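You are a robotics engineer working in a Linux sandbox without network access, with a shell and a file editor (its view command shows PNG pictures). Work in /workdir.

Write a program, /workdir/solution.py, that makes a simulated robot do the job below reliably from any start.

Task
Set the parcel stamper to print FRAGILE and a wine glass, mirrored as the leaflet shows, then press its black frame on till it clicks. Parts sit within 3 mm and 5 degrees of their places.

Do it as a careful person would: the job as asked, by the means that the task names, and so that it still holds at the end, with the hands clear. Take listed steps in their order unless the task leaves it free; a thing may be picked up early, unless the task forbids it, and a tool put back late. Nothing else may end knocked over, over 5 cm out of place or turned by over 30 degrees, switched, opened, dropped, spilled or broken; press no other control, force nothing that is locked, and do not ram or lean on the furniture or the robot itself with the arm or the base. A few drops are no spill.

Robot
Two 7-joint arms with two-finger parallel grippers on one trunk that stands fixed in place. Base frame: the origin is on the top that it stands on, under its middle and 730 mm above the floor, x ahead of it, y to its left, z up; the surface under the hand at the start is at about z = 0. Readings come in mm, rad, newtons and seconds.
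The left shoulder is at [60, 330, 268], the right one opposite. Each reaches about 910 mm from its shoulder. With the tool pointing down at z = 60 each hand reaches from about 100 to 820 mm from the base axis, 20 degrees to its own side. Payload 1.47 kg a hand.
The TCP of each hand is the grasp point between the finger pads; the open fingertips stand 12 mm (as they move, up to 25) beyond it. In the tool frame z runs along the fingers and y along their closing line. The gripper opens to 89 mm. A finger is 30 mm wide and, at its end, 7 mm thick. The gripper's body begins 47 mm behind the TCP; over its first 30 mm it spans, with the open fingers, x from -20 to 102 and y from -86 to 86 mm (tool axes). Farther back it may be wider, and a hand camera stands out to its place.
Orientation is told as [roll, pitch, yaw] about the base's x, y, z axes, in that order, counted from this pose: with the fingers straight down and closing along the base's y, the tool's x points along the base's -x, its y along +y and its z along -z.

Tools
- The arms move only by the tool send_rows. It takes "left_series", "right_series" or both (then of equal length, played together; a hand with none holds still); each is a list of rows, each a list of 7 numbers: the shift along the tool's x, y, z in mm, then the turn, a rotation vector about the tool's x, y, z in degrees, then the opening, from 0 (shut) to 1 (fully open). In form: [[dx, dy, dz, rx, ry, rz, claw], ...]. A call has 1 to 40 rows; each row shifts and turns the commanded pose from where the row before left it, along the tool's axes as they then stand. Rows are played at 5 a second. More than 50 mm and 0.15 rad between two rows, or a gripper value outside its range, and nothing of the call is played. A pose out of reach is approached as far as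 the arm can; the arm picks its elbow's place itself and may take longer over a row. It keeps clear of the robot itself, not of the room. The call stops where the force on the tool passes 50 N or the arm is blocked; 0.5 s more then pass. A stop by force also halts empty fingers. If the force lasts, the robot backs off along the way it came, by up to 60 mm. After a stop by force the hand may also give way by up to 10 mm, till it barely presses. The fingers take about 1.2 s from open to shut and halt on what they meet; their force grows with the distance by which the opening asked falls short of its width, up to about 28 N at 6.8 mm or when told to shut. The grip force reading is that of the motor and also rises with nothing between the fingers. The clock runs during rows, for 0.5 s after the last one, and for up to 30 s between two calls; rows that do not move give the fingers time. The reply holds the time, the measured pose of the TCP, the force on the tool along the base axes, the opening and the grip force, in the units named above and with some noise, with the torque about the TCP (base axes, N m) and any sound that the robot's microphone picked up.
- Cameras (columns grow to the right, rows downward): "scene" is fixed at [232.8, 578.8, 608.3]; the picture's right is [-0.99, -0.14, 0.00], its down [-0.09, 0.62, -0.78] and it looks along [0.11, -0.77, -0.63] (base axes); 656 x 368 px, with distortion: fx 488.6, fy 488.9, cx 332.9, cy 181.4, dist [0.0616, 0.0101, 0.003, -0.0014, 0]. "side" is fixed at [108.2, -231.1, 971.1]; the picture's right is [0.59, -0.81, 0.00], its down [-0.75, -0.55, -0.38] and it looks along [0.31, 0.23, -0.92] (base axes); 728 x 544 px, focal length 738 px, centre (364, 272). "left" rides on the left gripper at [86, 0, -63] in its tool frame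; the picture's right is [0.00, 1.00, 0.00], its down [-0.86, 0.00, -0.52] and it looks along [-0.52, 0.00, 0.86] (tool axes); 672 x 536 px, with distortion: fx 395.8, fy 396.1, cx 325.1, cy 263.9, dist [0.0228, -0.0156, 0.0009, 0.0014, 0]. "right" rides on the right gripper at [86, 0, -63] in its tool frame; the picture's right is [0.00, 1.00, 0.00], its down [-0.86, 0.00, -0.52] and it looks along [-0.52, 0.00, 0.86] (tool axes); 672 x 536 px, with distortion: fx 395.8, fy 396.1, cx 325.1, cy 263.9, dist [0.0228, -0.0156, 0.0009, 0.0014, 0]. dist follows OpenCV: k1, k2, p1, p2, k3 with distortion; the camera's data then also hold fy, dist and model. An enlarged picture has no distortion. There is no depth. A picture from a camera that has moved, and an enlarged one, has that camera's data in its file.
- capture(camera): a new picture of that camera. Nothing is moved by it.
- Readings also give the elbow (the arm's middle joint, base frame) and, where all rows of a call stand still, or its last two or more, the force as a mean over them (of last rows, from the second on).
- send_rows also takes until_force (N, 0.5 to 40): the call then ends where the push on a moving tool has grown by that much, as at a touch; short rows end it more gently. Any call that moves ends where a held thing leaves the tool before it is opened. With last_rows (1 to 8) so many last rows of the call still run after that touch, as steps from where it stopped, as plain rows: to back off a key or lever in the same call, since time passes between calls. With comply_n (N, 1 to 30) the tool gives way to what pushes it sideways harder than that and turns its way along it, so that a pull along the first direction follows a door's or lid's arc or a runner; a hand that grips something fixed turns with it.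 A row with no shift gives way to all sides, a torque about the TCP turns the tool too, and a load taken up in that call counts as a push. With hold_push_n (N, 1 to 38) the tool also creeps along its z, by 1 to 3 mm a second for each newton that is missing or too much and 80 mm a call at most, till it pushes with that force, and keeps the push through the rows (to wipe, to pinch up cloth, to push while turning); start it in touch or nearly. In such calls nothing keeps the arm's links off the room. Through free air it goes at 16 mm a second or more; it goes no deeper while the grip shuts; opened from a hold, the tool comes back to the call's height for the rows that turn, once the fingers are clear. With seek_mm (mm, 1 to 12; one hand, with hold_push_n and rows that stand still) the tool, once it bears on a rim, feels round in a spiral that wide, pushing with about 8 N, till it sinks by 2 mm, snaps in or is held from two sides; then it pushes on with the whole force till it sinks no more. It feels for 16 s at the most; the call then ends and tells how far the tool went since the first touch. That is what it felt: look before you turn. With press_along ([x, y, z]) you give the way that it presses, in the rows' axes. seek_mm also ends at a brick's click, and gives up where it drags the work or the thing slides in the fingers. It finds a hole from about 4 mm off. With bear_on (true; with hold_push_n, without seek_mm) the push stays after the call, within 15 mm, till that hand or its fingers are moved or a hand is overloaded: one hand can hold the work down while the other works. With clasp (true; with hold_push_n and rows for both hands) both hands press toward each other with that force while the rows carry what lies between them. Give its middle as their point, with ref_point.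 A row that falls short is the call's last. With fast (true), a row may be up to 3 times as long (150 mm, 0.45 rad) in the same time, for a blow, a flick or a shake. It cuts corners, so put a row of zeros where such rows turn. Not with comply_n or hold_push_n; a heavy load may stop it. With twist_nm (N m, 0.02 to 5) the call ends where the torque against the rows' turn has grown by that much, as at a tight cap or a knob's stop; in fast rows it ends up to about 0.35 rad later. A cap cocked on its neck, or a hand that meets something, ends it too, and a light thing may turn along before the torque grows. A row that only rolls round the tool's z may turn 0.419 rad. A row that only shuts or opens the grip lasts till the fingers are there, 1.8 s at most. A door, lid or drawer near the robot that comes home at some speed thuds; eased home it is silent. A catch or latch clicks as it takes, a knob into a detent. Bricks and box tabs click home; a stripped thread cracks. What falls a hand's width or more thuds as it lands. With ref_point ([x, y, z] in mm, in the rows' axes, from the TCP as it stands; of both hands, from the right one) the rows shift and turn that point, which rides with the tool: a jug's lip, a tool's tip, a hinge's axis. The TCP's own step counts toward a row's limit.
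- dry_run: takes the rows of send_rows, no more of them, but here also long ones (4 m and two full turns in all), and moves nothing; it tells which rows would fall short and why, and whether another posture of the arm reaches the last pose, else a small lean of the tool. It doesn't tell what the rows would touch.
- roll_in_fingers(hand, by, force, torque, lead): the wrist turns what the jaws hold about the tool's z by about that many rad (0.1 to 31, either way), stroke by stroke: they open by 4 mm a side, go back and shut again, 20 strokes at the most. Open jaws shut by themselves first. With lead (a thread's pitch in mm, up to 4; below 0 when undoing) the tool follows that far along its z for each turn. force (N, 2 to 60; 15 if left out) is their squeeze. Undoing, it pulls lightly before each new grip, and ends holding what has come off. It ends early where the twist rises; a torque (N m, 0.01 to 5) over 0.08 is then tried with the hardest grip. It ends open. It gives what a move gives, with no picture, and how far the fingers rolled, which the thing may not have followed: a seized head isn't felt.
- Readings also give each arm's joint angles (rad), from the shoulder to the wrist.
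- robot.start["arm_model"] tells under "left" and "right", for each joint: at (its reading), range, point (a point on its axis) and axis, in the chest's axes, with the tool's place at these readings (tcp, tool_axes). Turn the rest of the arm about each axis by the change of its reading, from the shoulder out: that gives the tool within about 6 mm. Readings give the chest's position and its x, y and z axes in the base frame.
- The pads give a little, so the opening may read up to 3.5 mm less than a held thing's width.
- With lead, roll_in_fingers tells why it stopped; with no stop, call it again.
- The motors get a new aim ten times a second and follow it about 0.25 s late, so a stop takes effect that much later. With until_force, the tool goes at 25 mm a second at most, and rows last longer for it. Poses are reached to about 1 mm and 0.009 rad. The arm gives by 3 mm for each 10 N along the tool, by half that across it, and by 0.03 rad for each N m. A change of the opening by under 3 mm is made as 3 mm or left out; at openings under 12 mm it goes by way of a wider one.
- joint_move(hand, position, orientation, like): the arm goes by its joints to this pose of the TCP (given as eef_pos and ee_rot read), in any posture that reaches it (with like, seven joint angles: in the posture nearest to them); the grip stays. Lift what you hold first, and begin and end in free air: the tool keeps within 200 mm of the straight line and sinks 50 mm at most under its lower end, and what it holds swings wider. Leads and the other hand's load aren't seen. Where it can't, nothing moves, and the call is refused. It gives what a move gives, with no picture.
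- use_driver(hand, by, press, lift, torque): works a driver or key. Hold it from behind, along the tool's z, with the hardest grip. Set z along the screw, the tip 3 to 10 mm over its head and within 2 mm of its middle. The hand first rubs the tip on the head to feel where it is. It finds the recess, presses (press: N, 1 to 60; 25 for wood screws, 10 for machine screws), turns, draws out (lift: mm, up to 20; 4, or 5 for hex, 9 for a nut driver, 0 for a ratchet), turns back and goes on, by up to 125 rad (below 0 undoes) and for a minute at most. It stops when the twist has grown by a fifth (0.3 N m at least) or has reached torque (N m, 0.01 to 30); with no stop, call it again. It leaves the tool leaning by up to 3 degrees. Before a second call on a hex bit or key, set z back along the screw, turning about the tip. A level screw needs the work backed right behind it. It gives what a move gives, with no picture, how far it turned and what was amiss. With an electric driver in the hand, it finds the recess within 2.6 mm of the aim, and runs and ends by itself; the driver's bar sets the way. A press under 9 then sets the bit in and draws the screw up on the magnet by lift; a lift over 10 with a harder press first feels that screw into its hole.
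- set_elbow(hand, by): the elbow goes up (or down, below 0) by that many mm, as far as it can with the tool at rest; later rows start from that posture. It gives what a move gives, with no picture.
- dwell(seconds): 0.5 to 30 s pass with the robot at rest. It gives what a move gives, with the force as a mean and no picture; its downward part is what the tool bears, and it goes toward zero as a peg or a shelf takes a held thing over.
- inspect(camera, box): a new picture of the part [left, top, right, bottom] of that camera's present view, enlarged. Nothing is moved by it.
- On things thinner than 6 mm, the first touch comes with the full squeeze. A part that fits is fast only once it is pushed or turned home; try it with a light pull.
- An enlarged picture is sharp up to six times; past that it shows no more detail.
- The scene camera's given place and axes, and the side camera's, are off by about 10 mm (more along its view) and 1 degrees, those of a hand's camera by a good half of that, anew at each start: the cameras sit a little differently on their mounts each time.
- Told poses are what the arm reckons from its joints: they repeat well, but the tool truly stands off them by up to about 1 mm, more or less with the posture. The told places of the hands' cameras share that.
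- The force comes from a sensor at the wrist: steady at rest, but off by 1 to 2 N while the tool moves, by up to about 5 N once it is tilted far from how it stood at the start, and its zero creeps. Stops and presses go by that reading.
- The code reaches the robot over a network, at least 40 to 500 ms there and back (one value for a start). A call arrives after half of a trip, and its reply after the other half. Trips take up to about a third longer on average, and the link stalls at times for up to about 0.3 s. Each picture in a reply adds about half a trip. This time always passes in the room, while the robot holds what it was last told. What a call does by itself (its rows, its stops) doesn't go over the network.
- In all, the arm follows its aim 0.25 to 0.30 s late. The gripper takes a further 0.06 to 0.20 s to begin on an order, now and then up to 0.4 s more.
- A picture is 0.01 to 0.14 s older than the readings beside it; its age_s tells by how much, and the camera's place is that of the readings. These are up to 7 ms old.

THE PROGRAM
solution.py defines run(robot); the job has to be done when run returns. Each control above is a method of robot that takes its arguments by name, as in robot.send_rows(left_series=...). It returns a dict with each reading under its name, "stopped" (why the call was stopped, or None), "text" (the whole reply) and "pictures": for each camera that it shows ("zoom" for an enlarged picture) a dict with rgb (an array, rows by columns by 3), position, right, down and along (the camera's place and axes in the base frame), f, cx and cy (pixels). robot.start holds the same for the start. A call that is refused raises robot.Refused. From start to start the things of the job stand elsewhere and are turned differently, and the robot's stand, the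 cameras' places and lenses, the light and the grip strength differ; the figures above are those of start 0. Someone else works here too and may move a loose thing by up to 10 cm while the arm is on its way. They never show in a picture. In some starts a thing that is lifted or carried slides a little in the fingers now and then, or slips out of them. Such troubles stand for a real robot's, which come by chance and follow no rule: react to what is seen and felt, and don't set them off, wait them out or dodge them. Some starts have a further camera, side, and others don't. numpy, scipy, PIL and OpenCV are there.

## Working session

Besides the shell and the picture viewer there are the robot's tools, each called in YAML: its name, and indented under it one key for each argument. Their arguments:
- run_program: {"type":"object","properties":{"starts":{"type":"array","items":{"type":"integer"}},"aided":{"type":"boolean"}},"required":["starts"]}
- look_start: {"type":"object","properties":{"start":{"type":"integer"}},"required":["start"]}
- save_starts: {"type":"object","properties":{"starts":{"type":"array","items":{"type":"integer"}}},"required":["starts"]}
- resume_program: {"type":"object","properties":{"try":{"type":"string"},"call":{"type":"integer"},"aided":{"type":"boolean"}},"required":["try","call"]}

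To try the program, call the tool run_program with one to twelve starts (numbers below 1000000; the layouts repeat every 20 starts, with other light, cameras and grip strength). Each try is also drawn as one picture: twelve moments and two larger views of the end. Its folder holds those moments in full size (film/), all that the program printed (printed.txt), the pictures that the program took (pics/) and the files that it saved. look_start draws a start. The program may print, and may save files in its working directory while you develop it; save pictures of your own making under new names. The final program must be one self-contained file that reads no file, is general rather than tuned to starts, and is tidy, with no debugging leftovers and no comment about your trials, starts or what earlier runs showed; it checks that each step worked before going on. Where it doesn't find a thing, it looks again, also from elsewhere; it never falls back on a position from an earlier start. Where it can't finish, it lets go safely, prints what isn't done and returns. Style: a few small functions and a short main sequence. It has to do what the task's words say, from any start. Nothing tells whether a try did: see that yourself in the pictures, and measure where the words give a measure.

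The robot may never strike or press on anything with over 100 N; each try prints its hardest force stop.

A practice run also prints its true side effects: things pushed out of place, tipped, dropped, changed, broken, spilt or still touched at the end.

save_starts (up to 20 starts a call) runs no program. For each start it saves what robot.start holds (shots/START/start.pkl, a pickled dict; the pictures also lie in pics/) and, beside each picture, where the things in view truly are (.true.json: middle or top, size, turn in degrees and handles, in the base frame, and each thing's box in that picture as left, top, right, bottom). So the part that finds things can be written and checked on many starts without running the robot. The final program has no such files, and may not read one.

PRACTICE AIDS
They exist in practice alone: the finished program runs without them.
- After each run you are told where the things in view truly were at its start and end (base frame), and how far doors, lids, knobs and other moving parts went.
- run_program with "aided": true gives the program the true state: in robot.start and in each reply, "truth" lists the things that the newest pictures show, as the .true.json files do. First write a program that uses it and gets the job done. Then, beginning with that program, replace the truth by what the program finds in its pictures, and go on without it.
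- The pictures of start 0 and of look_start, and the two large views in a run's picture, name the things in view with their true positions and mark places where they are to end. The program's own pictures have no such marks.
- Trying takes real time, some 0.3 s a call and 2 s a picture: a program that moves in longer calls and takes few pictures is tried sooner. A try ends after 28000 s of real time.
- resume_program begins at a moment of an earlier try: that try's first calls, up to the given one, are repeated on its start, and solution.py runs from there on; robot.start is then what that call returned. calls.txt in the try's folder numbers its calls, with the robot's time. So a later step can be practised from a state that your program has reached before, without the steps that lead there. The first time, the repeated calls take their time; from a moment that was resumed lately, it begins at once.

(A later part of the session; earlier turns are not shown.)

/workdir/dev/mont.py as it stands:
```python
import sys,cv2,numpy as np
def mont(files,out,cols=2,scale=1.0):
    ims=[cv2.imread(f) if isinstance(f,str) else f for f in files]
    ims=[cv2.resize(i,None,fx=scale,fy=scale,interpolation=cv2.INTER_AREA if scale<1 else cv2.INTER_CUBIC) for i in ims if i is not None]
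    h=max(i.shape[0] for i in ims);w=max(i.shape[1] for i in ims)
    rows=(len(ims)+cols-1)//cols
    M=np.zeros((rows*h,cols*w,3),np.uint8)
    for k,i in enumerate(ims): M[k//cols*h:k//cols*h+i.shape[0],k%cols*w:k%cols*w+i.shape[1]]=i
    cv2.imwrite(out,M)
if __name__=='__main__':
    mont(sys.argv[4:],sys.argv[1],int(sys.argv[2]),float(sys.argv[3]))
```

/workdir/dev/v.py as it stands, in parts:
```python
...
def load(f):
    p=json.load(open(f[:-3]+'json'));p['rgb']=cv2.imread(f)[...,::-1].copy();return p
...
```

```bash
cd /workdir && cat src/c_vision.py && cat dev/lib0.py && cat dev/v.py && cat dev/t1.py
```

```text
# ---------------------------------------------------------------- seeing

def told_place(shot):
    return placed(shot["position"], np.column_stack([shot["right"], shot["down"], shot["along"]]))


def tint(rgb):
    """Red and blue against green, on a log scale: this hardly changes with the shade."""
    logs = np.log(cv2.GaussianBlur(rgb.astype(np.float32), (0, 0), 1) + 4)
    return logs[..., [0, 2]] - logs[..., [1]]


class Picture:
    """An undistorted picture, its camera, and for each pixel how well each material fits it."""

    def __init__(self, shot, mount_error, cast):
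        self.camera = told_place(shot) @ mount_error
        self.f, self.centre = shot["f"], np.array([shot["cx"], shot["cy"]])
        self.rgb = cv2.GaussianBlur(shot["rgb"].astype(np.float32), (0, 0), 0.8)
        r, b = np.moveaxis(tint(shot["rgb"]) - np.float32(cast), -1, 0)
        red, warm, green = np.clip([(r + 0.6 * b - 0.15) / 0.16, (r - b - 0.15) / 0.2, (-r - 0.5 * b - 0.1) / 0.16], 0, 1)
        shade = -2 * np.log(self.rgb[..., 0] + 4)
        self.maps = np.dstack([warm * (1 - red), red, (1 - warm) * (1 - green), shade, green * (1 - warm)])
        self.hidden = np.zeros(self.rgb.shape[:2], np.uint8)

    def pixels(self, points):
        local = (points - self.camera[:3, 3]) @ self.camera[:3, :3]
        return local[..., :2] / np.maximum(local[..., 2:], 1) * self.f + self.centre

    def point(self, pixel, z):
        """Where the ray through a pixel is at the height z."""
        ray = self.camera[:3, :3] @ np.append((pixel - self.centre) / self.f, 1)
        return self.camera[:3, 3] + ray * (z - self.camera[2, 3]) / ray[2]

    def scale(self, point):
        """Pixels to the millimetre."""
        return self.f / max((point - self.camera[:3, 3]) @ self.camera[:3, 2], 1)

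    def hide(self, corners):
        """Leave what a convex thing covers out of every later fit."""
        hull = cv2.convexHull(np.int32(self.pixels(corners)))
        cv2.fillConvexPoly(self.hidden, hull, 1)
        cv2.polylines(self.hidden, [hull], True, 1, int(2 * self.scale(corners.mean(0))) + 2)

    def outlines(self, shape, where):
        """The pieces' materials and corner pixels, the hindmost first."""
        eye = carried(inv(where), self.camera[:3, 3])[2]
        pieces = sorted(shape.pieces, key=lambda piece: -abs(piece[1][..., 2].mean() - eye))
        return [(material, self.pixels(carried(where, rings.reshape(-1, 3)))) for material, rings in pieces]


def paint(outlines, size, zoom=1, corner=0):
    labels = np.full(size, -1, np.int8)
    for material, pixels in outlines:
        hull = cv2.convexHull(np.int32(np.clip(pixels * zoom - corner, -5e3, 5e3) * 16))
        cv2.fillConvexPoly(labels, hull, material, shift=4)
    return labels


def sampled(image, pixels):
    pixels = np.float32(pixels)
    return cv2.remap(image, pixels[..., 0], pixels[..., 1], cv2.INTER_LINEAR, borderMode=cv2.BORDER_REPLICATE)


def search(shape, guesses, picture, reach, grain=1.0):
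    """Slide each guess sideways by up to reach; return (agreement of the colours, pose), the best first."""
    zoom = 1 / (grain * picture.scale(guesses[0][:3, 3]))
    materials = sorted({material for material, _ in shape.pieces} - {HOLLOW})
    maps = (2 * picture.maps[..., materials] - 1) * (1 - picture.hidden[..., None])
    maps = cv2.resize(maps, None, fx=zoom, fy=zoom, interpolation=cv2.INTER_AREA)
    reach, results = int(reach / grain), []
    for guess in guesses:
        outlines = [(m, pixels) for m, pixels in picture.outlines(shape, guess) if m != HOLLOW]
        middle = carried(guess, shape.corners.mean(0))
        pixels = np.vstack([pixels for _, pixels in outlines]) * zoom
        corner = np.floor(pixels.min(0)) - 3
        size = np.int32(np.clip(pixels.max(0) - corner + 4, 1, 400))
        labels = paint(outlines, size[::-1], zoom, corner + (1 - zoom) / 2)
        masks = [np.float32(labels == material) for material in materials]
        weights = np.dstack([2 * mask - cv2.dilate(mask, np.ones((5, 5))) for mask in masks])
        window = cv2.warpAffine(maps, np.c_[np.eye(2), reach - corner], tuple(size + 2 * reach))
        _, score, _, at = cv2.minMaxLoc(cv2.matchTemplate(window, weights, cv2.TM_CCORR))
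        moved = picture.point(picture.pixels(middle) + (np.array(at) - reach) / zoom, middle[2])
        results.append((score / (np.abs(weights).sum() + 1), pose(*(moved - middle)) @ guess))
    return sorted(results, key=lambda result: -result[0])


def find_edges(shape, where, picture, reach):
    """For the outline points in view: their indices, the edge pixels found within reach, normals and strengths."""
    points = carried(where, shape.points)
    pixels = picture.pixels(points)
    along = picture.pixels(points + shape.tangents @ where[:3, :3].T) - pixels
    along /= norm(along, axis=1, keepdims=True) + 1e-9
    normals = along[:, ::-1] * (1, -1)
    size = picture.rgb.shape[:2]
    labels = paint(picture.outlines(shape, where), size)
    inside = ((pixels > 4) & (pixels < np.array(size[::-1]) - 5)).all(1)
    behind, ahead = (tuple(np.int32(np.round(pixels + k * normals) * inside[:, None]).T[::-1]) for k in (-1.6, 1.6))
    inside &= picture.hidden[behind] == 0
    behind, ahead = labels[behind] == shape.materials, labels[ahead] == shape.materials
    chosen = np.flatnonzero(inside & (behind != ahead))
    if len(chosen) == 0:
        return chosen, pixels[:0], normals[:0], np.zeros(0)
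    pixels, along, normals = pixels[chosen], along[chosen], (normals * np.where(behind, 1, -1)[:, None])[chosen]
    reach = int(2 * max(reach * picture.scale(points.mean(0)), 1.5))
    steps = np.arange(-reach - 5, reach + 6) / 2
    lines = [pixels[:, None] + steps[:, None] * normals[:, None] + k * along[:, None] for k in (-1.5, 0, 1.5)]
    colours = sum(sampled(picture.rgb, line) for line in lines) / 3
    fits = sum(sampled(picture.maps, line) for line in lines)[np.arange(len(chosen)), :, shape.materials[chosen]] / 3
    change = np.clip(2 * (fits[:, :-10] - fits[:, 10:]), 0, 1)
    slope = norm(colours[:, 6:-4] - colours[:, 4:-6], axis=2)
    peaks = (slope[:, 1:-1] >= slope[:, :-2]) & (slope[:, 1:-1] > slope[:, 2:])
    merit = peaks * (change * np.sqrt(slope))[:, 1:-1] * (1 - 0.4 * (np.arange(1 - reach, reach) / reach) ** 2)
    rows, best = np.arange(len(chosen)), merit.argmax(1) + 1
    a, b, c = (slope[rows, best + k] for k in (-1, 0, 1))
    offsets = (best - reach + np.clip((a - c) / np.minimum(2 * (a + c) - 4 * b, -1e-6), -0.5, 0.5)) / 2
    return chosen, pixels + offsets[:, None] * normals, normals, np.clip(merit.max(1) / 2, 0, 1)


def refine(shape, guess, picture, freedom, reaches=(2.5, 1.5, 0.8, 0.4)):
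    """Fit the outline to the picture's edges. freedom: how far each of the six numbers may be off.

    Returns the share of the outline that lies on an edge, and the pose."""
    middle = pose(*shape.corners.mean(0))
    scale, change, share = picture.scale(guess[:3, 3]), np.zeros(6), 0.0

    def moved(change):
        return guess @ middle @ pose(*(change * freedom)) @ inv(middle)

    def misses(change):
        return ((picture.pixels(carried(moved(change), shape.points[chosen])) - found) * normals).sum(1) / scale

    for reach in reaches:
        chosen, found, normals, strength = find_edges(shape, moved(change), picture, reach)
        if len(chosen) < 12:
            return 0.0, guess
        for _ in range(3):
            weights = strength / np.sqrt(1 + (misses(change) / (0.35 * reach)) ** 2) / (0.7 * reach)
            slopes = np.column_stack([misses(change + 1e-3 * unit) - misses(change) for unit in np.eye(6)]) / 1e-3
            change = change - np.linalg.lstsq(np.vstack([slopes * weights[:, None], np.eye(6)]),
                                              np.r_[misses(change) * weights, change], rcond=None)[0]
        share = np.mean((strength > 0.3) & (np.abs(misses(change)) < max(0.25, 0.8 / scale)))
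    return share, moved(change)


def best_fit(shape, families, picture, reach, freedom, grain=1.0):
    """Refine the best guess of the most promising families. Returns (quality from 0 to 1, pose)."""
    found = sorted((search(shape, family, picture, reach, grain)[0] for family in families), key=lambda f: -f[0])
    fits = [refine(shape, where, picture, freedom, grain * np.array([2.5, 2, 1.5, 0.8, 0.4])) for _, where in found[:4]]
    fits = [(share + search(shape, [where], picture, 0, grain)[0][0] / 2, where) for share, where in fits]
    quality, where = max(fits, key=lambda fit: fit[0])
    return quality / 1.5, where


def sign_template(strokes):
    image = np.zeros((200, 160), np.float32)
    cv2.polylines(image, [np.int32(np.array(stroke) * 10 + (80, 100)) for stroke in strokes], False, 1, 28)
    return cv2.GaussianBlur(cv2.resize(image, (32, 40), interpolation=cv2.INTER_AREA), (0, 0), 1)[2:-2, 2:-2]


TEMPLATES = {name: sign_template(strokes) for name, strokes in SIGNS.items()}


def read_sign(where, picture):
    """The name of the sign on a block (None if it can't be read) and its pose with y toward the sign's top."""
    x, y = np.meshgrid(np.arange(-7.75, 8, 0.5), np.arange(-9.75, 10, 0.5))
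    points = carried(where, np.dstack([x, y, np.full_like(x, 28.8)]))
    toward = picture.camera[:3, 3] - points[20, 16]
    if toward @ where[:3, 2] < 0.45 * norm(toward):
        return None, where
    face = -cv2.GaussianBlur(sampled(picture.rgb[..., 0], picture.pixels(points)), (0, 0), 0.8)
    scores = sorted((cv2.matchTemplate(np.rot90(face, turn // 90).copy(), template, cv2.TM_CCOEFF_NORMED).max(), name, turn)
                    for name, template in TEMPLATES.items() for turn in (0, 180))
    score, name, turn = scores[-1]
    return (name, where @ pose(rz=turn)) if score > 0.7 else (None, where)
import numpy as np, pickle
from scipy.spatial.transform import Rotation as Rot
R0=np.diag([-1.,1,-1])
def T_of(p,R=np.eye(3)):
    T=np.eye(4);T[:3,:3]=R;T[:3,3]=p;return T
def tool(p,yaw=0,pitch=0): return T_of(p,Rot.from_euler('xyz',[0,pitch,yaw],degrees=True).as_matrix()@R0)
inv=np.linalg.inv
LOG=[]
class Hand:
    def __init__(s,robot,side):
        s.robot,s.side=robot,side; s.take(robot.start); s.claw=1; s.aim=s.pose.copy()
        s.mount=inv(s.pose)@s.campose(robot.start['pictures'][side])
    def campose(s,p): return T_of(p['position'],np.stack([p['right'],p['down'],p['along']],1))
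    def take(s,r):
        s.r=r
        s.pose=T_of(r[s.side+'_eef_pos'],Rot.from_euler('xyz',r[s.side+'_ee_rot']).as_matrix()@R0)
        s.q=np.array(r[s.side+'_joint angles']); s.F=np.array(r[s.side+'_contact_force']); s.gap=r[s.side+'_finger_gap']
        return r
    def rows(s,rows,**k):
        A=s.aim.copy()
        r=s.take(s.robot.send_rows(**{s.side+'_series':[[float(x) for x in r] for r in rows]},**k))
        for w in rows: s.aim=s.aim@T_of(w[:3],Rot.from_rotvec(w[3:6],degrees=True).as_matrix())
        if r['stopped']:
            d=s.aim[:3,3]-A[:3,3]
            if d@d>1e-6: s.aim[:3,3]=A[:3,3]+d*((s.pose[:3,3]-A[:3,3])@d)/(d@d)
        return r
    def reset(s):
        s.take(s.robot.joint_move(hand=s.side,position=s.aim[:3,3].tolist(),orientation=Rot.from_matrix(s.aim[:3,:3]@R0.T).as_euler('xyz').tolist(),like=s.q.tolist()))
    def path(s,T,step=40):
        A=s.aim; D=Rot.from_matrix(T[:3,:3]@A[:3,:3].T); q=D.as_quat()
        tw=(2*np.arctan2(q[2],q[3])+np.pi)%(2*np.pi)-np.pi
        sw=(Rot.from_rotvec([0,0,-tw])*D).as_rotvec()
        sh=np.array([60,330 if s.side=='left' else -330])
        az=lambda P:np.arctan2(P[1,3]-sh[1],P[0,3]-sh[0])
        q7=s.q[6]-(tw-(az(T)-az(A)))
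        if abs(q7)>3.25: tw+=2*np.pi*np.sign(q7)
        n=int(max(np.linalg.norm(T[:3,3]-A[:3,3])/step,np.hypot(tw,np.linalg.norm(sw))/.14))+1
        P=[T_of(A[:3,3]+(T[:3,3]-A[:3,3])*t,(Rot.from_rotvec([0,0,tw*t])*Rot.from_rotvec(sw*t)).as_matrix()@A[:3,:3]) for t in np.linspace(0,1,n+1)]
        return [[*d[:3,3],*Rot.from_matrix(d[:3,:3]).as_rotvec(degrees=True),s.claw] for d in (inv(a)@b for a,b in zip(P,P[1:]))]
    def go(s,T,step=40,say=True,**k):
        rows=s.path(T,step)
        for i in range(0,len(rows),40): r=s.rows(rows[i:i+40],**k)
        if say: s.say(T)
        return r
    def say(s,T):
        e=inv(T)@s.pose
        print(s.side[0],T[:3,3].round(1),'err',(s.pose[:3,3]-T[:3,3]).round(1),Rot.from_matrix(e[:3,:3]).as_rotvec(degrees=True).round(2),'q',s.q.round(2),'F',s.F,(s.r['stopped'] or '')[:60],s.r.get('sound',''))
    def grip(s,gap):
        s.claw=gap/88.8; return s.rows([[0,0,0,0,0,0,s.claw]])
    def snap(s,tag,target=None,half=30,side=None):
        box=[0,0,672,536]
        if target is not None:
            c=(inv(s.pose@s.mount)@[*target,1])[:3]; u,v=c[0]/c[2]*396+325,c[1]/c[2]*396+264; h=half*396/c[2]
            box=[int(max(0,u-h*1.25)),int(max(0,v-h)),int(min(672,u+h*1.25)),int(min(536,v+h))]
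        r=s.robot.inspect(camera=s.side,box=box)
        LOG.append(dict(tag=tag,pic=r['pictures']['zoom'],pose=s.pose,gap=s.gap,side=s.side))
        return r
    def view(s,target,dist,yaw,pitch):
        T=tool([0,0,0],yaw,pitch); d=Rot.from_euler('x',10,degrees=True).apply([0,0,dist])
        T[:3,3]=np.array(target)-(T@s.mount@[*d,1])[:3]
        return T
def dump(name='log.pkl'): pickle.dump(LOG,open(name,'wb'))
import glob,pickle,json,sys,os
sys.path.insert(0,'/workdir/dev')
from mont import mont
for _f in sorted(glob.glob('/workdir/src/*.py')): exec(compile(open(_f).read(),_f,'exec'))
def load(f):
    p=json.load(open(f[:-3]+'json'));p['rgb']=cv2.imread(f)[...,::-1].copy();return p
def overlay(pic,items,txt='',gain=1.3):
    im=cv2.convertScaleAbs(pic.rgb[...,::-1],alpha=gain)
    for sh,T in items:
        ch,found,n,st=find_edges(sh,T,pic,.4)
        for p,f,s in zip(pic.pixels(carried(T,sh.points[ch])),found,st):
            cv2.circle(im,tuple(np.int32(p*16)),24,(0,255,255) if s>.3 else (255,0,0),-1,cv2.LINE_AA,4)
    cv2.putText(im,txt,(5,28),0,.9,(255,255,255),2)
    return im
np.set_printoptions(precision=2,suppress=True,linewidth=170)
from v import *
import time
fix=pickle.load(open('dev/fix0.pkl','rb'));cast=(0.04,-.05)
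f=sorted(glob.glob('runs/003_start0/pics/*zoom.png'))
V=[(Picture(load(f[k]),fix,cast),pose(277,-280,6,0,0,-87) if k<7 else pose(374,-379,6,0,0,67)) for k in range(4,12)]
L=pickle.load(open('runs/004_start0/log.pkl','rb'))
tr={t['name']:t for t in json.load(open('shots/0/pics/000_side.true.json'))['things']}
V+=[(Picture(l['pic'],fix,cast),pose(*tr[l['tag']]['centre'][:2],6,0,0,tr[l['tag']]['yaw'])) for l in L if 'block' in l['tag']]
def scores(where,picture):
    x, y = np.meshgrid(np.arange(-7.75, 8, 0.5), np.arange(-9.75, 10, 0.5))
    points = carried(where, np.dstack([x, y, np.full_like(x, 28.8)]))
    face = -cv2.GaussianBlur(sampled(picture.rgb[..., 0], picture.pixels(points)), (0, 0), 0.8)
    return sorted((round(float(cv2.matchTemplate(np.rot90(face, turn // 90).copy(), template, cv2.TM_CCOEFF_NORMED).max()),2), name, turn) for name, template in TEMPLATES.items() for turn in (0, 180))[::-1][:3]
if __name__=='__main__':
  for p,T in V:
    t=time.time();s=pose(*(T[:2,3]+[4,-5]),4)
    q,W=best_fit(BLOCK,[[s@a for a in fam] for fam in ATTITUDES],p,14,np.array([6,6,6,10,10,10.]))
    n,W=read_sign(W,p);print(round(q,2),n,numbers(inv(T)@W),scores(W,p),round(time.time()-t,2))
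```

```bash
cd /workdir && cat dev/summ.py && python3 dev/summ.py | head -300 | cut -c1-260 | head -90; cat shots/0/pics/000_side.true.json | head -c 2500
```

```text
import json,glob,pickle
for s in range(20):
    d=pickle.load(open(f'shots/{s}/start.pkl','rb'))
    T={}
    for f in glob.glob(f'shots/{s}/pics/*.true.json'):
        for t in json.load(open(f))['things']: T[t['name']]=t
    print('==',s,list(d['pictures']),d['left_eef_pos'],d['right_eef_pos'],d['left_ee_rot'],d['right_ee_rot'],d['chest position'])
    print('   ',' | '.join(f"{n.replace('letter ','').replace(' block','')} {[int(x) for x in t['centre']]} {t.get('yaw')}"+(f" {t.get('size')}" if 'block' not in n else '') for n,t in T.items()))
== 0 ['scene', 'right', 'left', 'side'] [409.2, 215.5, 283.4] [439.6, -144.4, 291.0] [0.002, 0.002, 0.0] [0.0, -0.002, 0.002] [-0.0, -0.0, 268.0]
    f [473, 25, 21] -63.0 | r [374, -379, 21] 67.0 | a [476, 189, 21] 98.0 | g [492, -314, 21] -1.0 | i [398, 127, 21] 175.0 | l [242, -436, 21] 180.0 | e [331, 42, 21] -140.0 | wine glass [329, -257, 21] -69.0 | retaining frame [462, -130, 12] -90.0 [192.0, 4
== 1 ['scene', 'right', 'left', 'side'] [380.5, 262.9, 290.0] [439.9, -143.5, 295.5] [0.0, 0.0, 0.0] [0.0, 0.0, 0.0] [0.0, -0.2, 268.1]
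    f [393, 130, 21] -119.0 | r [284, -290, 21] -107.0 | a [273, 37, 21] 135.0 | g [444, -209, 21] 112.0 | i [475, 170, 21] -53.0 | l [293, -399, 21] -164.0 | e [331, 58, 21] -12.0 | wine glass [450, -161, 21] 52.0 | retaining frame [450, -25, 12] -94.0 [192.0
== 2 ['scene', 'right', 'left', 'side'] [381.4, 85.8, 321.3] [429.5, -267.7, 301.8] [0.002, 0.0, -0.002] [0.0, 0.0, 0.0] [-0.2, -0.3, 268.1]
    f [423, -30, 21] 170.0 | r [232, -441, 21] 176.0 | a [249, 88, 21] -108.0 | g [422, -365, 21] -156.0 | i [400, 159, 21] 140.0 | l [298, -229, 21] 133.0 | e [412, -228, 21] 91.0 | wine glass [492, -397, 21] 23.0 | retaining frame [462, -180, 12] -90.0 [192.
== 3 ['scene', 'right', 'left', 'side'] [522.6, -2.5, 281.3] [413.4, -350.5, 294.5] [0.0, 0.0, 0.0] [0.0, 0.0, 0.0] [-0.2, 0.1, 267.9]
    f [473, -288, 21] 78.0 | r [506, -464, 21] -103.0 | a [276, 87, 21] 108.0 | g [514, -337, 21] 175.0 | i [287, -124, 21] 35.0 | l [391, -468, 21] -10.0 | e [395, -28, 21] 86.0 | wine glass [419, -416, 21] -43.0 | retaining frame [444, -166, 12] 87.0 [192.0,
== 4 ['scene', 'right', 'left', 'side'] [385.2, 69.6, 340.2] [382.8, -259.9, 349.8] [0.0, 0.002, 0.0] [0.0, 0.0, 0.0] [0.0, 0.0, 268.0]
    f [487, 20, 21] -145.0 | r [413, -515, 21] 150.0 | a [299, -175, 21] 8.0 | g [459, -363, 21] 148.0 | i [268, 116, 21] -115.0 | l [237, -488, 21] 101.0 | e [441, 33, 21] 43.0 | wine glass [349, -391, 21] 102.0 | retaining frame [474, -166, 12] -99.0 [192.0,
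== 5 ['scene', 'right', 'left', 'side'] [383.8, 80.0, 292.2] [391.1, -247.0, 303.1] [0.0, 0.0, 0.0] [-0.005, 0.0, 0.001] [0.0, 0.1, 268.0]
    f [488, 3, 21] 114.0 | r [405, -557, 9] -71.0 | a [431, 97, 21] -33.0 | g [451, -353, 21] -91.0 | i [297, -170, 21] -55.0 | l [305, -437, 21] -52.0 | e [418, 2, 21] -57.0 | wine glass [374, -308, 21] 148.0 | retaining frame [468, -165, 12] -84.0 [192.0, 44
== 6 ['scene', 'right', 'left', 'side'] [390.9, 29.8, 290.8] [395.3, -240.5, 315.0] [0.0, -0.002, 0.002] [0.0, -0.002, 0.002] [0.1, -0.0, 267.9]
    f [342, -95, 21] 161.0 | r [385, -460, 21] 155.0 | a [473, 61, 21] -92.0 | g [461, -408, 21] 179.0 | i [293, -51, 21] 9.0 | l [327, -549, 21] -93.0 | e [350, -51, 21] -5.0 | wine glass [419, -380, 21] -129.0 | retaining frame [462, -156, 12] -118.0 [192.0,
== 7 ['scene', 'right', 'left', 'side'] [408.0, 218.5, 284.0] [411.6, -212.3, 318.7] [0.0, 0.0, 0.002] [0.0, 0.0, 0.0] [-0.1, -0.0, 268.0]
    f [444, 41, 21] -130.0 | r [302, -490, 18] 178.0 | a [418, 187, 21] -84.0 | g [406, -259, 21] 52.0 | i [306, -54, 21] 28.0 | l [429, -423, 21] -126.0 | e [337, 54, 21] 157.0 | wine glass [354, -337, 21] 108.0 | retaining frame [472, -85, 12] 72.0 [192.0, 4
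== 8 ['scene', 'right', 'left', 'side'] [437.3, 152.0, 281.3] [407.4, -219.2, 260.1] [0.0, 0.0, 0.002] [0.0, 0.0, 0.002] [-0.2, -0.1, 267.9]
    f [477, 17, 21] 146.0 | r [344, -413, 21] -25.0 | a [302, 11, 21] 24.0 | g [455, -315, 21] 98.0 | i [347, 141, 21] 34.0 | l [335, -465, 21] 161.0 | e [381, 22, 21] -12.0 | wine glass [512, -310, 21] -51.0 | retaining frame [460, -128, 12] -105.0 [192.0, 44
== 9 ['scene', 'right', 'left', 'side'] [443.7, 131.9, 288.9] [405.6, -222.0, 289.7] [-0.002, 0.0, 0.0] [0.0, 0.0, 0.0] [0.1, -0.0, 267.9]
    f [374, -20, 21] -82.0 | r [199, -403, 9] 164.0 | a [490, 82, 21] 77.0 | g [501, -394, 21] 156.0 | i [374, 41, 21] 110.0 | l [372, -416, 21] -52.0 | e [442, 3, 21] 67.0 | wine glass [495, -331, 21] 169.0 | retaining frame [462, -180, 12] -90.0 [192.0, 44.0
== 10 ['scene', 'right', 'left', 'side'] [368.6, 132.7, 304.9] [371.9, -122.6, 327.7] [0.0, 0.0, 0.001] [0.0, -0.002, -0.003] [0.0, 0.1, 268.0]
    f [505, 22, 21] 27.0 | r [278, -395, 21] -143.0 | a [472, 131, 21] -146.0 | g [388, -353, 21] 32.0 | i [400, 125, 21] -111.0 | l [302, -521, 21] 35.0 | e [422, 22, 21] -122.0 | wine glass [478, -376, 21] 159.0 | retaining frame [470, -165, 12] -80.0 [192.0
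== 11 ['scene', 'right', 'left', 'side'] [373.8, 117.1, 323.0] [365.1, -142.4, 310.9] [0.0, 0.0, 0.0] [0.0, 0.0, 0.0] [-0.1, 0.0, 267.9]
    f [490, -4, 21] -44.0 | r [493, -428, 21] -11.0 | a [425, 183, 18] 6.0 | g [499, -379, 21] -64.0 | i [352, 148, 21] -18.0 | l [433, -526, 21] -29.0 | e [345, 5, 21] -33.0 | wine glass [377, -355, 21] -109.0 | retaining frame [452, -218, 12] -69.0 [192.0, 4
== 12 ['scene', 'right', 'left', 'side'] [454.1, 89.6, 248.9] [414.2, -283.3, 357.7] [0.002, -0.002, -0.005] [0.0, 0.002, 0.0] [-0.1, -0.0, 268.0]
    f [328, -91, 21] -124.0 | r [346, -532, 21] 153.0 | a [183, 16, 21] 115.0 | g [464, -248, 21] 0.0 | i [260, 58, 21] -116.0 | l [314, -599, 9] 168.0 | e [375, -52, 21] 92.0 | wine glass [349, -374, 21] 111.0 | retaining frame [412, -230, 12] -90.0 [192.0, 4
== 13 ['scene', 'right', 'left', 'side'] [366.0, 138.4, 332.7] [415.4, -203.6, 286.0] [0.0, 0.0, 0.0] [0.0, 0.0, 0.0] [-0.1, -0.0, 268.0]
    f [503, 15, 21] -171.0 | r [311, -251, 21] 30.0 | a [240, 43, 21] -171.0 | g [346, -338, 21] -65.0 | i [242, 87, 21] 62.0 | l [263, -476, 21] 28.0 | e [364, 17, 21] -148.0 | wine glass [414, -287, 21] -17.0 | retaining frame [454, -120, 12] -111.0 [192.0, 
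== 14 ['scene', 'right', 'left', 'side'] [358.1, 156.8, 323.1] [452.1, -234.8, 275.6] [-0.002, 0.0, 0.0] [0.0, 0.0, -0.002] [0.1, 0.1, 267.8]
    f [470, -181, 21] -155.0 | r [313, -329, 21] -20.0 | a [368, 102, 21] -76.0 | g [462, -236, 21] -69.0 | i [312, 232, 18] 31.0 | l [405, -437, 21] 166.0 | e [334, 17, 21] 113.0 | wine glass [488, -318, 21] 46.0 | retaining frame [456, -37, 12] -94.0 [192.0,
== 15 ['scene', 'right', 'left', 'side'] [496.3, 92.5, 267.4] [396.6, -322.1, 296.7] [0.0, -0.002, 0.0] [0.0, -0.002, 0.002] [0.2, 0.2, 268.0]
    f [452, 21, 21] 5.0 | r [216, -381, 18] 98.0 | a [298, -132, 21] 116.0 | g [391, -325, 21] -3.0 | i [242, 56, 21] 178.0 | l [313, -524, 21] -155.0 | e [441, -50, 21] 68.0 | wine glass [340, -305, 21] 172.0 | retaining frame [462, -180, 12] -90.0 [192.0, 44
== 16 ['scene', 'right', 'left', 'side'] [462.4, 207.0, 249.6] [363.7, -145.0, 347.1] [0.0, 0.0, 0.002] [0.0, 0.0, 0.0] [0.1, -0.0, 268.0]
    f [467, -30, 21] -128.0 | r [464, -459, 21] 49.0 | a [319, 131, 21] 19.0 | g [345, -17, 21] -74.0 | i [418, 181, 18] -147.0 | l [324, -466, 21] -131.0 | e [440, 16, 21] -19.0 | wine glass [394, -327, 21] -114.0 | retaining frame [462, -180, 12] -90.0 [192.
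== 17 ['scene', 'right', 'left', 'side'] [536.5, 38.3, 272.6] [392.4, -362.2, 279.8] [0.0, 0.0, 0.0] [0.0, 0.0, 0.001] [-0.0, 0.1, 267.9]
    f [387, -24, 21] -79.0 | r [221, -415, 19] -101.0 | a [307, -319, 21] -155.0 | g [482, -449, 21] -17.0 | i [254, 40, 21] -14.0 | l [270, -418, 21] 86.0 | e [341, -49, 21] -164.0 | wine glass [490, -373, 21] -119.0 | retaining frame [462, -230, 12] -90.0 [1
== 18 ['scene', 'right', 'left', 'side'] [487.3, 120.4, 286.7] [396.1, -238.0, 270.1] [0.0, 0.0, 0.0] [-0.002, 0.0, 0.002] [0.1, -0.2, 268.0]
    f [460, 14, 21] 141.0 | r [438, -472, 21] -151.0 | a [274, 2, 21] -169.0 | g [327, -55, 21] -50.0 | i [416, 118, 21] -21.0 | l [291, -452, 21] 174.0 | e [326, -5, 21] 122.0 | wine glass [428, -345, 21] -139.0 | retaining frame [462, -180, 12] -90.0 [192.0,
== 19 ['scene', 'right', 'left', 'side'] [381.3, 88.5, 340.7] [398.8, -234.1, 318.0] [0.0, 0.0, 0.0] [-0.002, 0.0, 0.002] [0.1, -0.0, 267.9]
    f [503, 12, 21] 0.0 | r [405, -465, 21] 164.0 | a [299, -73, 21] -160.0 | g [384, -319, 21] 45.0 | i [363, 238, 9] 92.0 | l [302, -353, 21] -87.0 | e [398, -262, 21] 134.0 | wine glass [330, 16, 21] -144.0 | retaining frame [462, -130, 12] -90.0 [192.0, 44
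{"time_s": 0.0, "things": [{"name": "letter f block", "centre": [473.0, 25.0, 21.0], "size": [18.0, 28.0, 30.0], "yaw": -63.0, "tilt": 0, "foot_top_z": [6.0, 36.0], "box": [369, 227, 384, 251]}, {"name": "letter r block", "centre": [374.0, -379.0, 21.0], "size": [18.0, 28.0, 30.0], "yaw": 67.0, "tilt": 0, "foot_top_z": [6.0, 36.0]}, {"name": "letter a block", "centre": [476.0, 189.0, 21.0], "size": [18.0, 28.0, 30.0], "yaw": 98.0, "tilt": 0, "foot_top_z": [6.0, 36.0], "box": [279, 165, 299, 191]}, {"name": "letter g block", "centre": [492.0, -314.0, 21.0], "size": [18.0, 28.0, 30.0], "yaw": -1.0, "tilt": 0, "foot_top_z": [6.0, 36.0]}, {"name": "letter i block", "centre": [398.0, 127.0, 21.0], "size": [18.0, 28.0, 30.0], "yaw": 175.0, "tilt": 0, "foot_top_z": [6.0, 36.0], "box": [277, 226, 300, 251]}, {"name": "letter l block", "centre": [242.0, -436.0, 21.0], "size": [18.0, 28.0, 30.0], "yaw": 180.0, "tilt": 0, "foot_top_z": [6.0, 36.0]}, {"name": "letter e block", "centre": [331.0, 42.0, 21.0], "size": [18.0, 28.0, 30.0], "yaw": -140.0, "tilt": 0, "foot_top_z": [6.0, 36.0], "box": [296, 297, 317, 316]}, {"name": "wine glass block", "centre": [329.0, -257.0, 21.0], "size": [18.0, 28.0, 30.0], "yaw": -69.0, "tilt": 0, "foot_top_z": [6.0, 36.0], "box": [477, 425, 497, 451]}, {"name": "retaining frame", "centre": [462.0, -130.0, 12.0], "size": [192.0, 44.0, 11.0], "yaw": -90.0, "tilt": 0, "foot_top_z": [6.0, 17.0], "box": [396, 256, 529, 358]}, {"name": "type holder", "centre": [362.0, -130.0, 19.0], "size": [192.0, 44.0, 26.0], "yaw": -90.0, "tilt": 0, "foot_top_z": [6.0, 32.0], "box": [354, 305, 491, 416]}, {"name": "leaflet", "centre": [649.0, -121.0, 133.0], "size": [420.0, 193.0, 265.0], "yaw": -91.0, "tilt": 0, "foot_top_z": [0.0, 265.0], "box": [374, 0, 728, 322]}, {"name":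 "green work board", "centre": [372.0, -130.0, 9.0], "size": [700.0, 290.0, 18.0], "yaw": -90.0, "tilt": 0, "foot_top_z": [0.0, 18.0], "box": [163, 153, 569, 544]}, {"name": "letter o block", "centre": [302.0, 100.0, 21.0], "size": [18.0, 28.0, 30.0], "yaw": -94.0, "tilt": 0, "foot_top_z": [6.0, 36.0], "box": [249, 286, 273, 313]}, {"name": "orange t-shirt", "centre": [340.0, 391.0, 31.0], "corners": [[236.0, 341.0, 8.0], [367.0, 310.0, 40.0], [443.0, 462.0, 2.0], [290.0, 483.0, 1.0]], "top_z": 102.0, "own_corners": [[353.0, 357.0, 7.0], [357.0, 384.0, 1.0], [425.0, 449.0, 1.0], [238.0, 363.0, 1.0]], "lies_open": 0.21, "neck": [322.0, 435.0, 2.0], "box": [59, 113, 187, 247]}, {"name"
```

View /workdir/start0/pics/000_right.png

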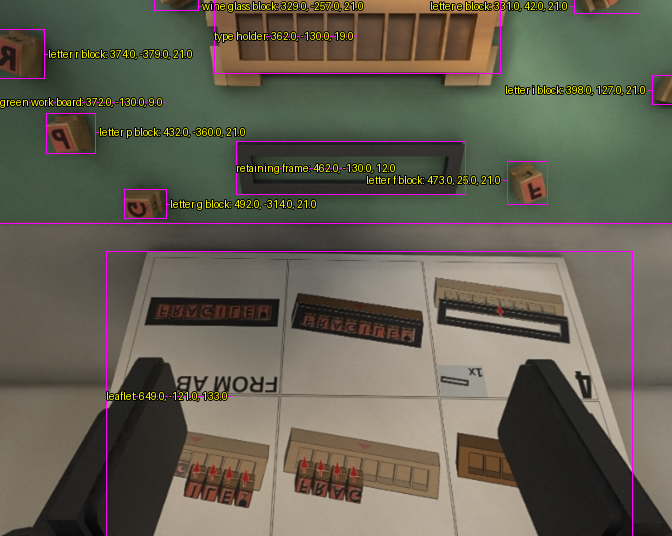

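View /workdir/start0/pics/000_side.png

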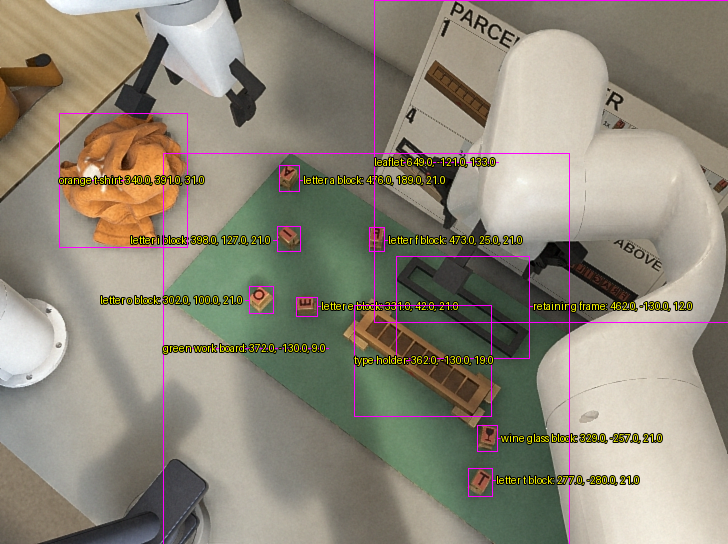

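```bash
cd /workdir && cat dev/mont.py dev/showlog.py && python3 - <<'E'
import pickle,json,glob
for r in ('004','005'):
    L=pickle.load(open(f'runs/{r}_start0/log.pkl','rb'))
    print(r,[(l['tag'],round(l['gap'])) for l in L])
d=pickle.load(open('shots/0/start.pkl','rb'))
print(d.keys()); print(d['arm_model']['right']); print(d['text'][:1500] if 'text' in d else '')
for s in range(20):
    T={}
    for f in glob.glob(f'shots/{s}/pics/*.true.json'):
        for t in json.load(open(f))['things']: T[t['name']]=t
    h=T['type holder']['centre']; l=T.get('leaflet')
    print(s,h[:2],'leaf',(l['centre'][0]-h[0],l['centre'][1]-h[1],l['size'],l['yaw']) if l else None,[ (n,t['centre'],t.get('tilt')) for n,t in T.items() if ('block' in n and t['centre'][2]<20.5) or not any(k in n for k in('block','frame','holder','leaflet','board'))])
E
python3 dev/showlog.py 005_start0 3 0.6; ls dev
```

```text
import sys,cv2,numpy as np
def mont(files,out,cols=2,scale=1.0):
    ims=[cv2.imread(f) if isinstance(f,str) else f for f in files]
    ims=[cv2.resize(i,None,fx=scale,fy=scale,interpolation=cv2.INTER_AREA if scale<1 else cv2.INTER_CUBIC) for i in ims if i is not None]
    h=max(i.shape[0] for i in ims);w=max(i.shape[1] for i in ims)
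    rows=(len(ims)+cols-1)//cols
    M=np.zeros((rows*h,cols*w,3),np.uint8)
    for k,i in enumerate(ims): M[k//cols*h:k//cols*h+i.shape[0],k%cols*w:k%cols*w+i.shape[1]]=i
    cv2.imwrite(out,M)
if __name__=='__main__':
    mont(sys.argv[4:],sys.argv[1],int(sys.argv[2]),float(sys.argv[3]))
import pickle,sys,cv2
from mont import mont
L=pickle.load(open(sys.argv[1]+'/log.pkl','rb'))
mont([l['pic']['rgb'][...,::-1].copy() for l in L],'dev/m1.png',int(sys.argv[2]),float(sys.argv[3]))
004 [('holder', 89), ('holder', 89), ('holder', 89), ('holder', 89), ('holder', 89), ('holder', 89), ('letter f block', 89), ('letter r block', 89), ('letter a block', 89), ('letter g block', 89), ('letter i block', 89), ('letter l block', 89), ('letter e block', 89), ('wine glass block', 89), ('letter o block', 89), ('letter t block', 89), ('letter p block', 89), ('frame', 89), ('frame', 89), ('finger', 89), ('finger', 89), ('finger', 89), ('finger', 89)]
005 [('pre', 34), ('held', 22), ('heldfull', 22), ('over', 22), ('held', 22), ('in', 22), ('left', 34)]
dict_keys(['stopped', 'text', 't', 'left_eef_pos', 'left_ee_rot', 'left_contact_force', 'left_moment', 'left_finger_gap', 'left_grip_force', 'left_joint angles', 'left_elbow', 'right_eef_pos', 'right_ee_rot', 'right_contact_force', 'right_moment', 'right_finger_gap', 'right_grip_force', 'right_joint angles', 'right_elbow', 'chest position', 'chest axes', 'pictures', 'arm_model'])
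{'at': [1.45683, -0.31887, -0.88, 2.05565, -0.25447, 1.30097, -2.47191], 'range': [[-3.05433, 3.05433], [-2.02458, 2.05949], [-3.05433, 3.05433], [-0.05236, 3.15905], [-3.05433, 3.05433], [-1.65806, 3.10669], [-3.05433, 3.05433]], 'point': [[60.0, -330.0, 0.0], [60.0, -330.0, 0.0], [49.6, -421.2, 278.3], [93.4, -394.3, 288.8], [379.6, -191.8, 270.0], [379.6, -191.8, 270.0], [439.3, -144.6, 173.0]], 'axis': [[0.0, 0.0, 1.0], [-0.9935, 0.1137, 0.0], [-0.0356, -0.3114, 0.9496], [-0.5498, 0.7996, 0.2416], [0.7549, 0.5994, -0.266], [-0.6221, 0.783, -0.0011], [0.0012, -0.0004, -1.0]], 'slides': [False, False, False, False, False, False, False], 'tcp': [439.4, -144.6, 23.2], 'tool_axes': [[-1.0, -0.0018, -0.0012], [-0.0018, 1.0, -0.0004], [0.0012, -0.0004, -1.0]]}
t: 0.0
left_eef_pos: [409.2, 215.5, 283.4]
left_ee_rot: [0.002, 0.002, 0.0]
left_contact_force: [0.0, 0.0, 0.0]
left_moment: [0.0, 0.0, 0.0]
left_finger_gap: 88.8
left_grip_force: 0.0
left_joint angles: [0.656, -0.391, -0.288, 2.25, -0.115, 1.272, -2.719]
left_elbow: [16.9, 382.1, 557.8]
right_eef_pos: [439.6, -144.4, 291.0]
right_ee_rot: [0.0, -0.002, 0.002]
right_contact_force: [0.0, 0.0, 0.0]
right_moment: [0.0, 0.0, 0.0]
right_finger_gap: 88.8
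right_grip_force: 0.1
right_joint angles: [1.457, -0.319, -0.88, 2.056, -0.255, 1.3, -2.471]
right_elbow: [94.1, -394.0, 557.0]
chest position: [-0.0, -0.0, 268.0]
chest axes: [[1.0, 0.0004, 0.0], [-0.0004, 1.0, 0.0], [0.0, 0.0, 1.0]]
0 [362.0, -130.0] leaf (287.0, 9.0, [420.0, 193.0, 265.0], -91.0) [('orange t-shirt', [340.0, 391.0, 31.0], None)]
1 [362.0, -80.0] leaf (284.0, 16.0, [420.0, 193.0, 265.0], -92.0) [('orange t-shirt', [340.0, 441.0, 31.0], None)]
2 [362.0, -180.0] leaf (274.0, 38.0, [420.0, 193.0, 265.0], -90.0) [('orange t-shirt', [340.0, 341.0, 31.0], None)]
3 [362.0, -230.0] leaf (278.0, -32.0, [420.0, 193.0, 265.0], -90.0) [('orange t-shirt', [340.0, 291.0, 31.0], None)]
4 [362.0, -180.0] leaf (276.0, 71.0, [420.0, 193.0, 265.0], -91.0) [('orange t-shirt', [340.0, 341.0, 31.0], None)]
5 [362.0, -180.0] leaf (281.0, 17.0, [420.0, 193.0, 265.0], -92.0) [('letter r block', [405.0, -557.0, 9.0], 90), ('orange t-shirt', [340.0, 341.0, 31.0], None)]
6 [362.0, -230.0] leaf (275.0, 0.0, [420.0, 193.0, 265.0], -90.0) [('orange t-shirt', [340.0, 291.0, 31.0], None)]
7 [362.0, -130.0] leaf (281.0, -51.0, [420.0, 193.0, 265.0], -92.0) [('letter r block', [302.0, -490.0, 18.0], 20), ('orange t-shirt', [340.0, 391.0, 31.0], None)]
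8 [362.0, -180.0] leaf (275.0, 0.0, [420.0, 193.0, 265.0], -90.0) [('orange t-shirt', [340.0, 341.0, 31.0], None)]
9 [362.0, -180.0] leaf (283.0, 1.0, [420.0, 193.0, 265.0], -90.0) [('letter r block', [199.0, -403.0, 9.0], 90), ('orange t-shirt', [340.0, 341.0, 31.0], None)]
10 [362.0, -180.0] leaf (278.0, 15.0, [420.0, 193.0, 265.0], -92.0) [('orange t-shirt', [340.0, 341.0, 31.0], None)]
11 [362.0, -180.0] leaf (281.0, -26.0, [420.0, 193.0, 265.0], -92.0) [('letter a block', [425.0, 183.0, 18.0], 17), ('orange t-shirt', [340.0, 341.0, 31.0], None)]
12 [312.0, -230.0] leaf (283.0, -35.0, [420.0, 193.0, 265.0], -88.0) [('letter l block', [314.0, -599.0, 9.0], 90), ('orange t-shirt', [290.0, 291.0, 31.0], None)]
13 [362.0, -180.0] leaf (286.0, 12.0, [420.0, 193.0, 265.0], -91.0) [('orange t-shirt', [340.0, 341.0, 31.0], None)]
14 [362.0, -130.0] leaf (279.0, -73.0, [420.0, 193.0, 265.0], -93.0) [('letter i block', [312.0, 232.0, 18.0], 15), ('orange t-shirt', [340.0, 391.0, 31.0], None)]
15 [362.0, -180.0] leaf (282.0, 33.0, [420.0, 193.0, 265.0], -91.0) [('letter r block', [216.0, -381.0, 18.0], 20), ('orange t-shirt', [340.0, 341.0, 31.0], None)]
16 [362.0, -180.0] leaf (275.0, 3.0, [420.0, 193.0, 265.0], -89.0) [('letter i block', [418.0, 181.0, 18.0], 16), ('orange t-shirt', [340.0, 341.0, 31.0], None)]
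17 [362.0, -230.0] leaf (275.0, -14.0, [420.0, 193.0, 265.0], -89.0) [('letter r block', [221.0, -415.0, 19.0], 25), ('orange t-shirt', [340.0, 291.0, 31.0], None)]
18 [362.0, -180.0] leaf (286.0, 9.0, [420.0, 193.0, 265.0], -90.0) [('orange t-shirt', [340.0, 341.0, 31.0], None)]
19 [362.0, -130.0] leaf (276.0, 67.0, [420.0, 193.0, 265.0], -90.0) [('letter i block', [363.0, 238.0, 9.0], 90), ('orange t-shirt', [340.0, 391.0, 31.0], None)]
col.py
fix0.pkl
lib0.py
m1.png
m2.png
m3.png
meas.py
meas2.py
meas3.py
meas4.py
meas5.py
meas6.py
mont.py
showlog.py
summ.py
summ2.py
t1.py
v.pyTraceback (most recent call last):
  File "/workdir/dev/showlog.py", line 3, in <module>
    L=pickle.load(open(sys.argv[1]+'/log.pkl','rb'))
                  ~~~~^^^^^^^^^^^^^^^^^^^^^^^^^^^^^
FileNotFoundError: [Errno 2] No such file or directory: '005_start0/log.pkl'
```

```bash
cd /workdir && python3 dev/mont.py dev/m2.png 4 0.6 $(for s in $(seq 0 19); do ls shots/$s/pics/*scene.png; done)
```

```text
(no output)
```

```bash
cd /workdir && python3 dev/showlog.py runs/005_start0 3 0.7; ls -la dev/*.png
```

```text
-rw-r--r-- 1 agent agent 1286876 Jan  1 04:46 dev/m1.png
-rw-r--r-- 1 agent agent 2650154 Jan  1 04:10 dev/m2.png
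-rw-r--r-- 1 agent agent 1307955 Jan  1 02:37 dev/m3.png
```

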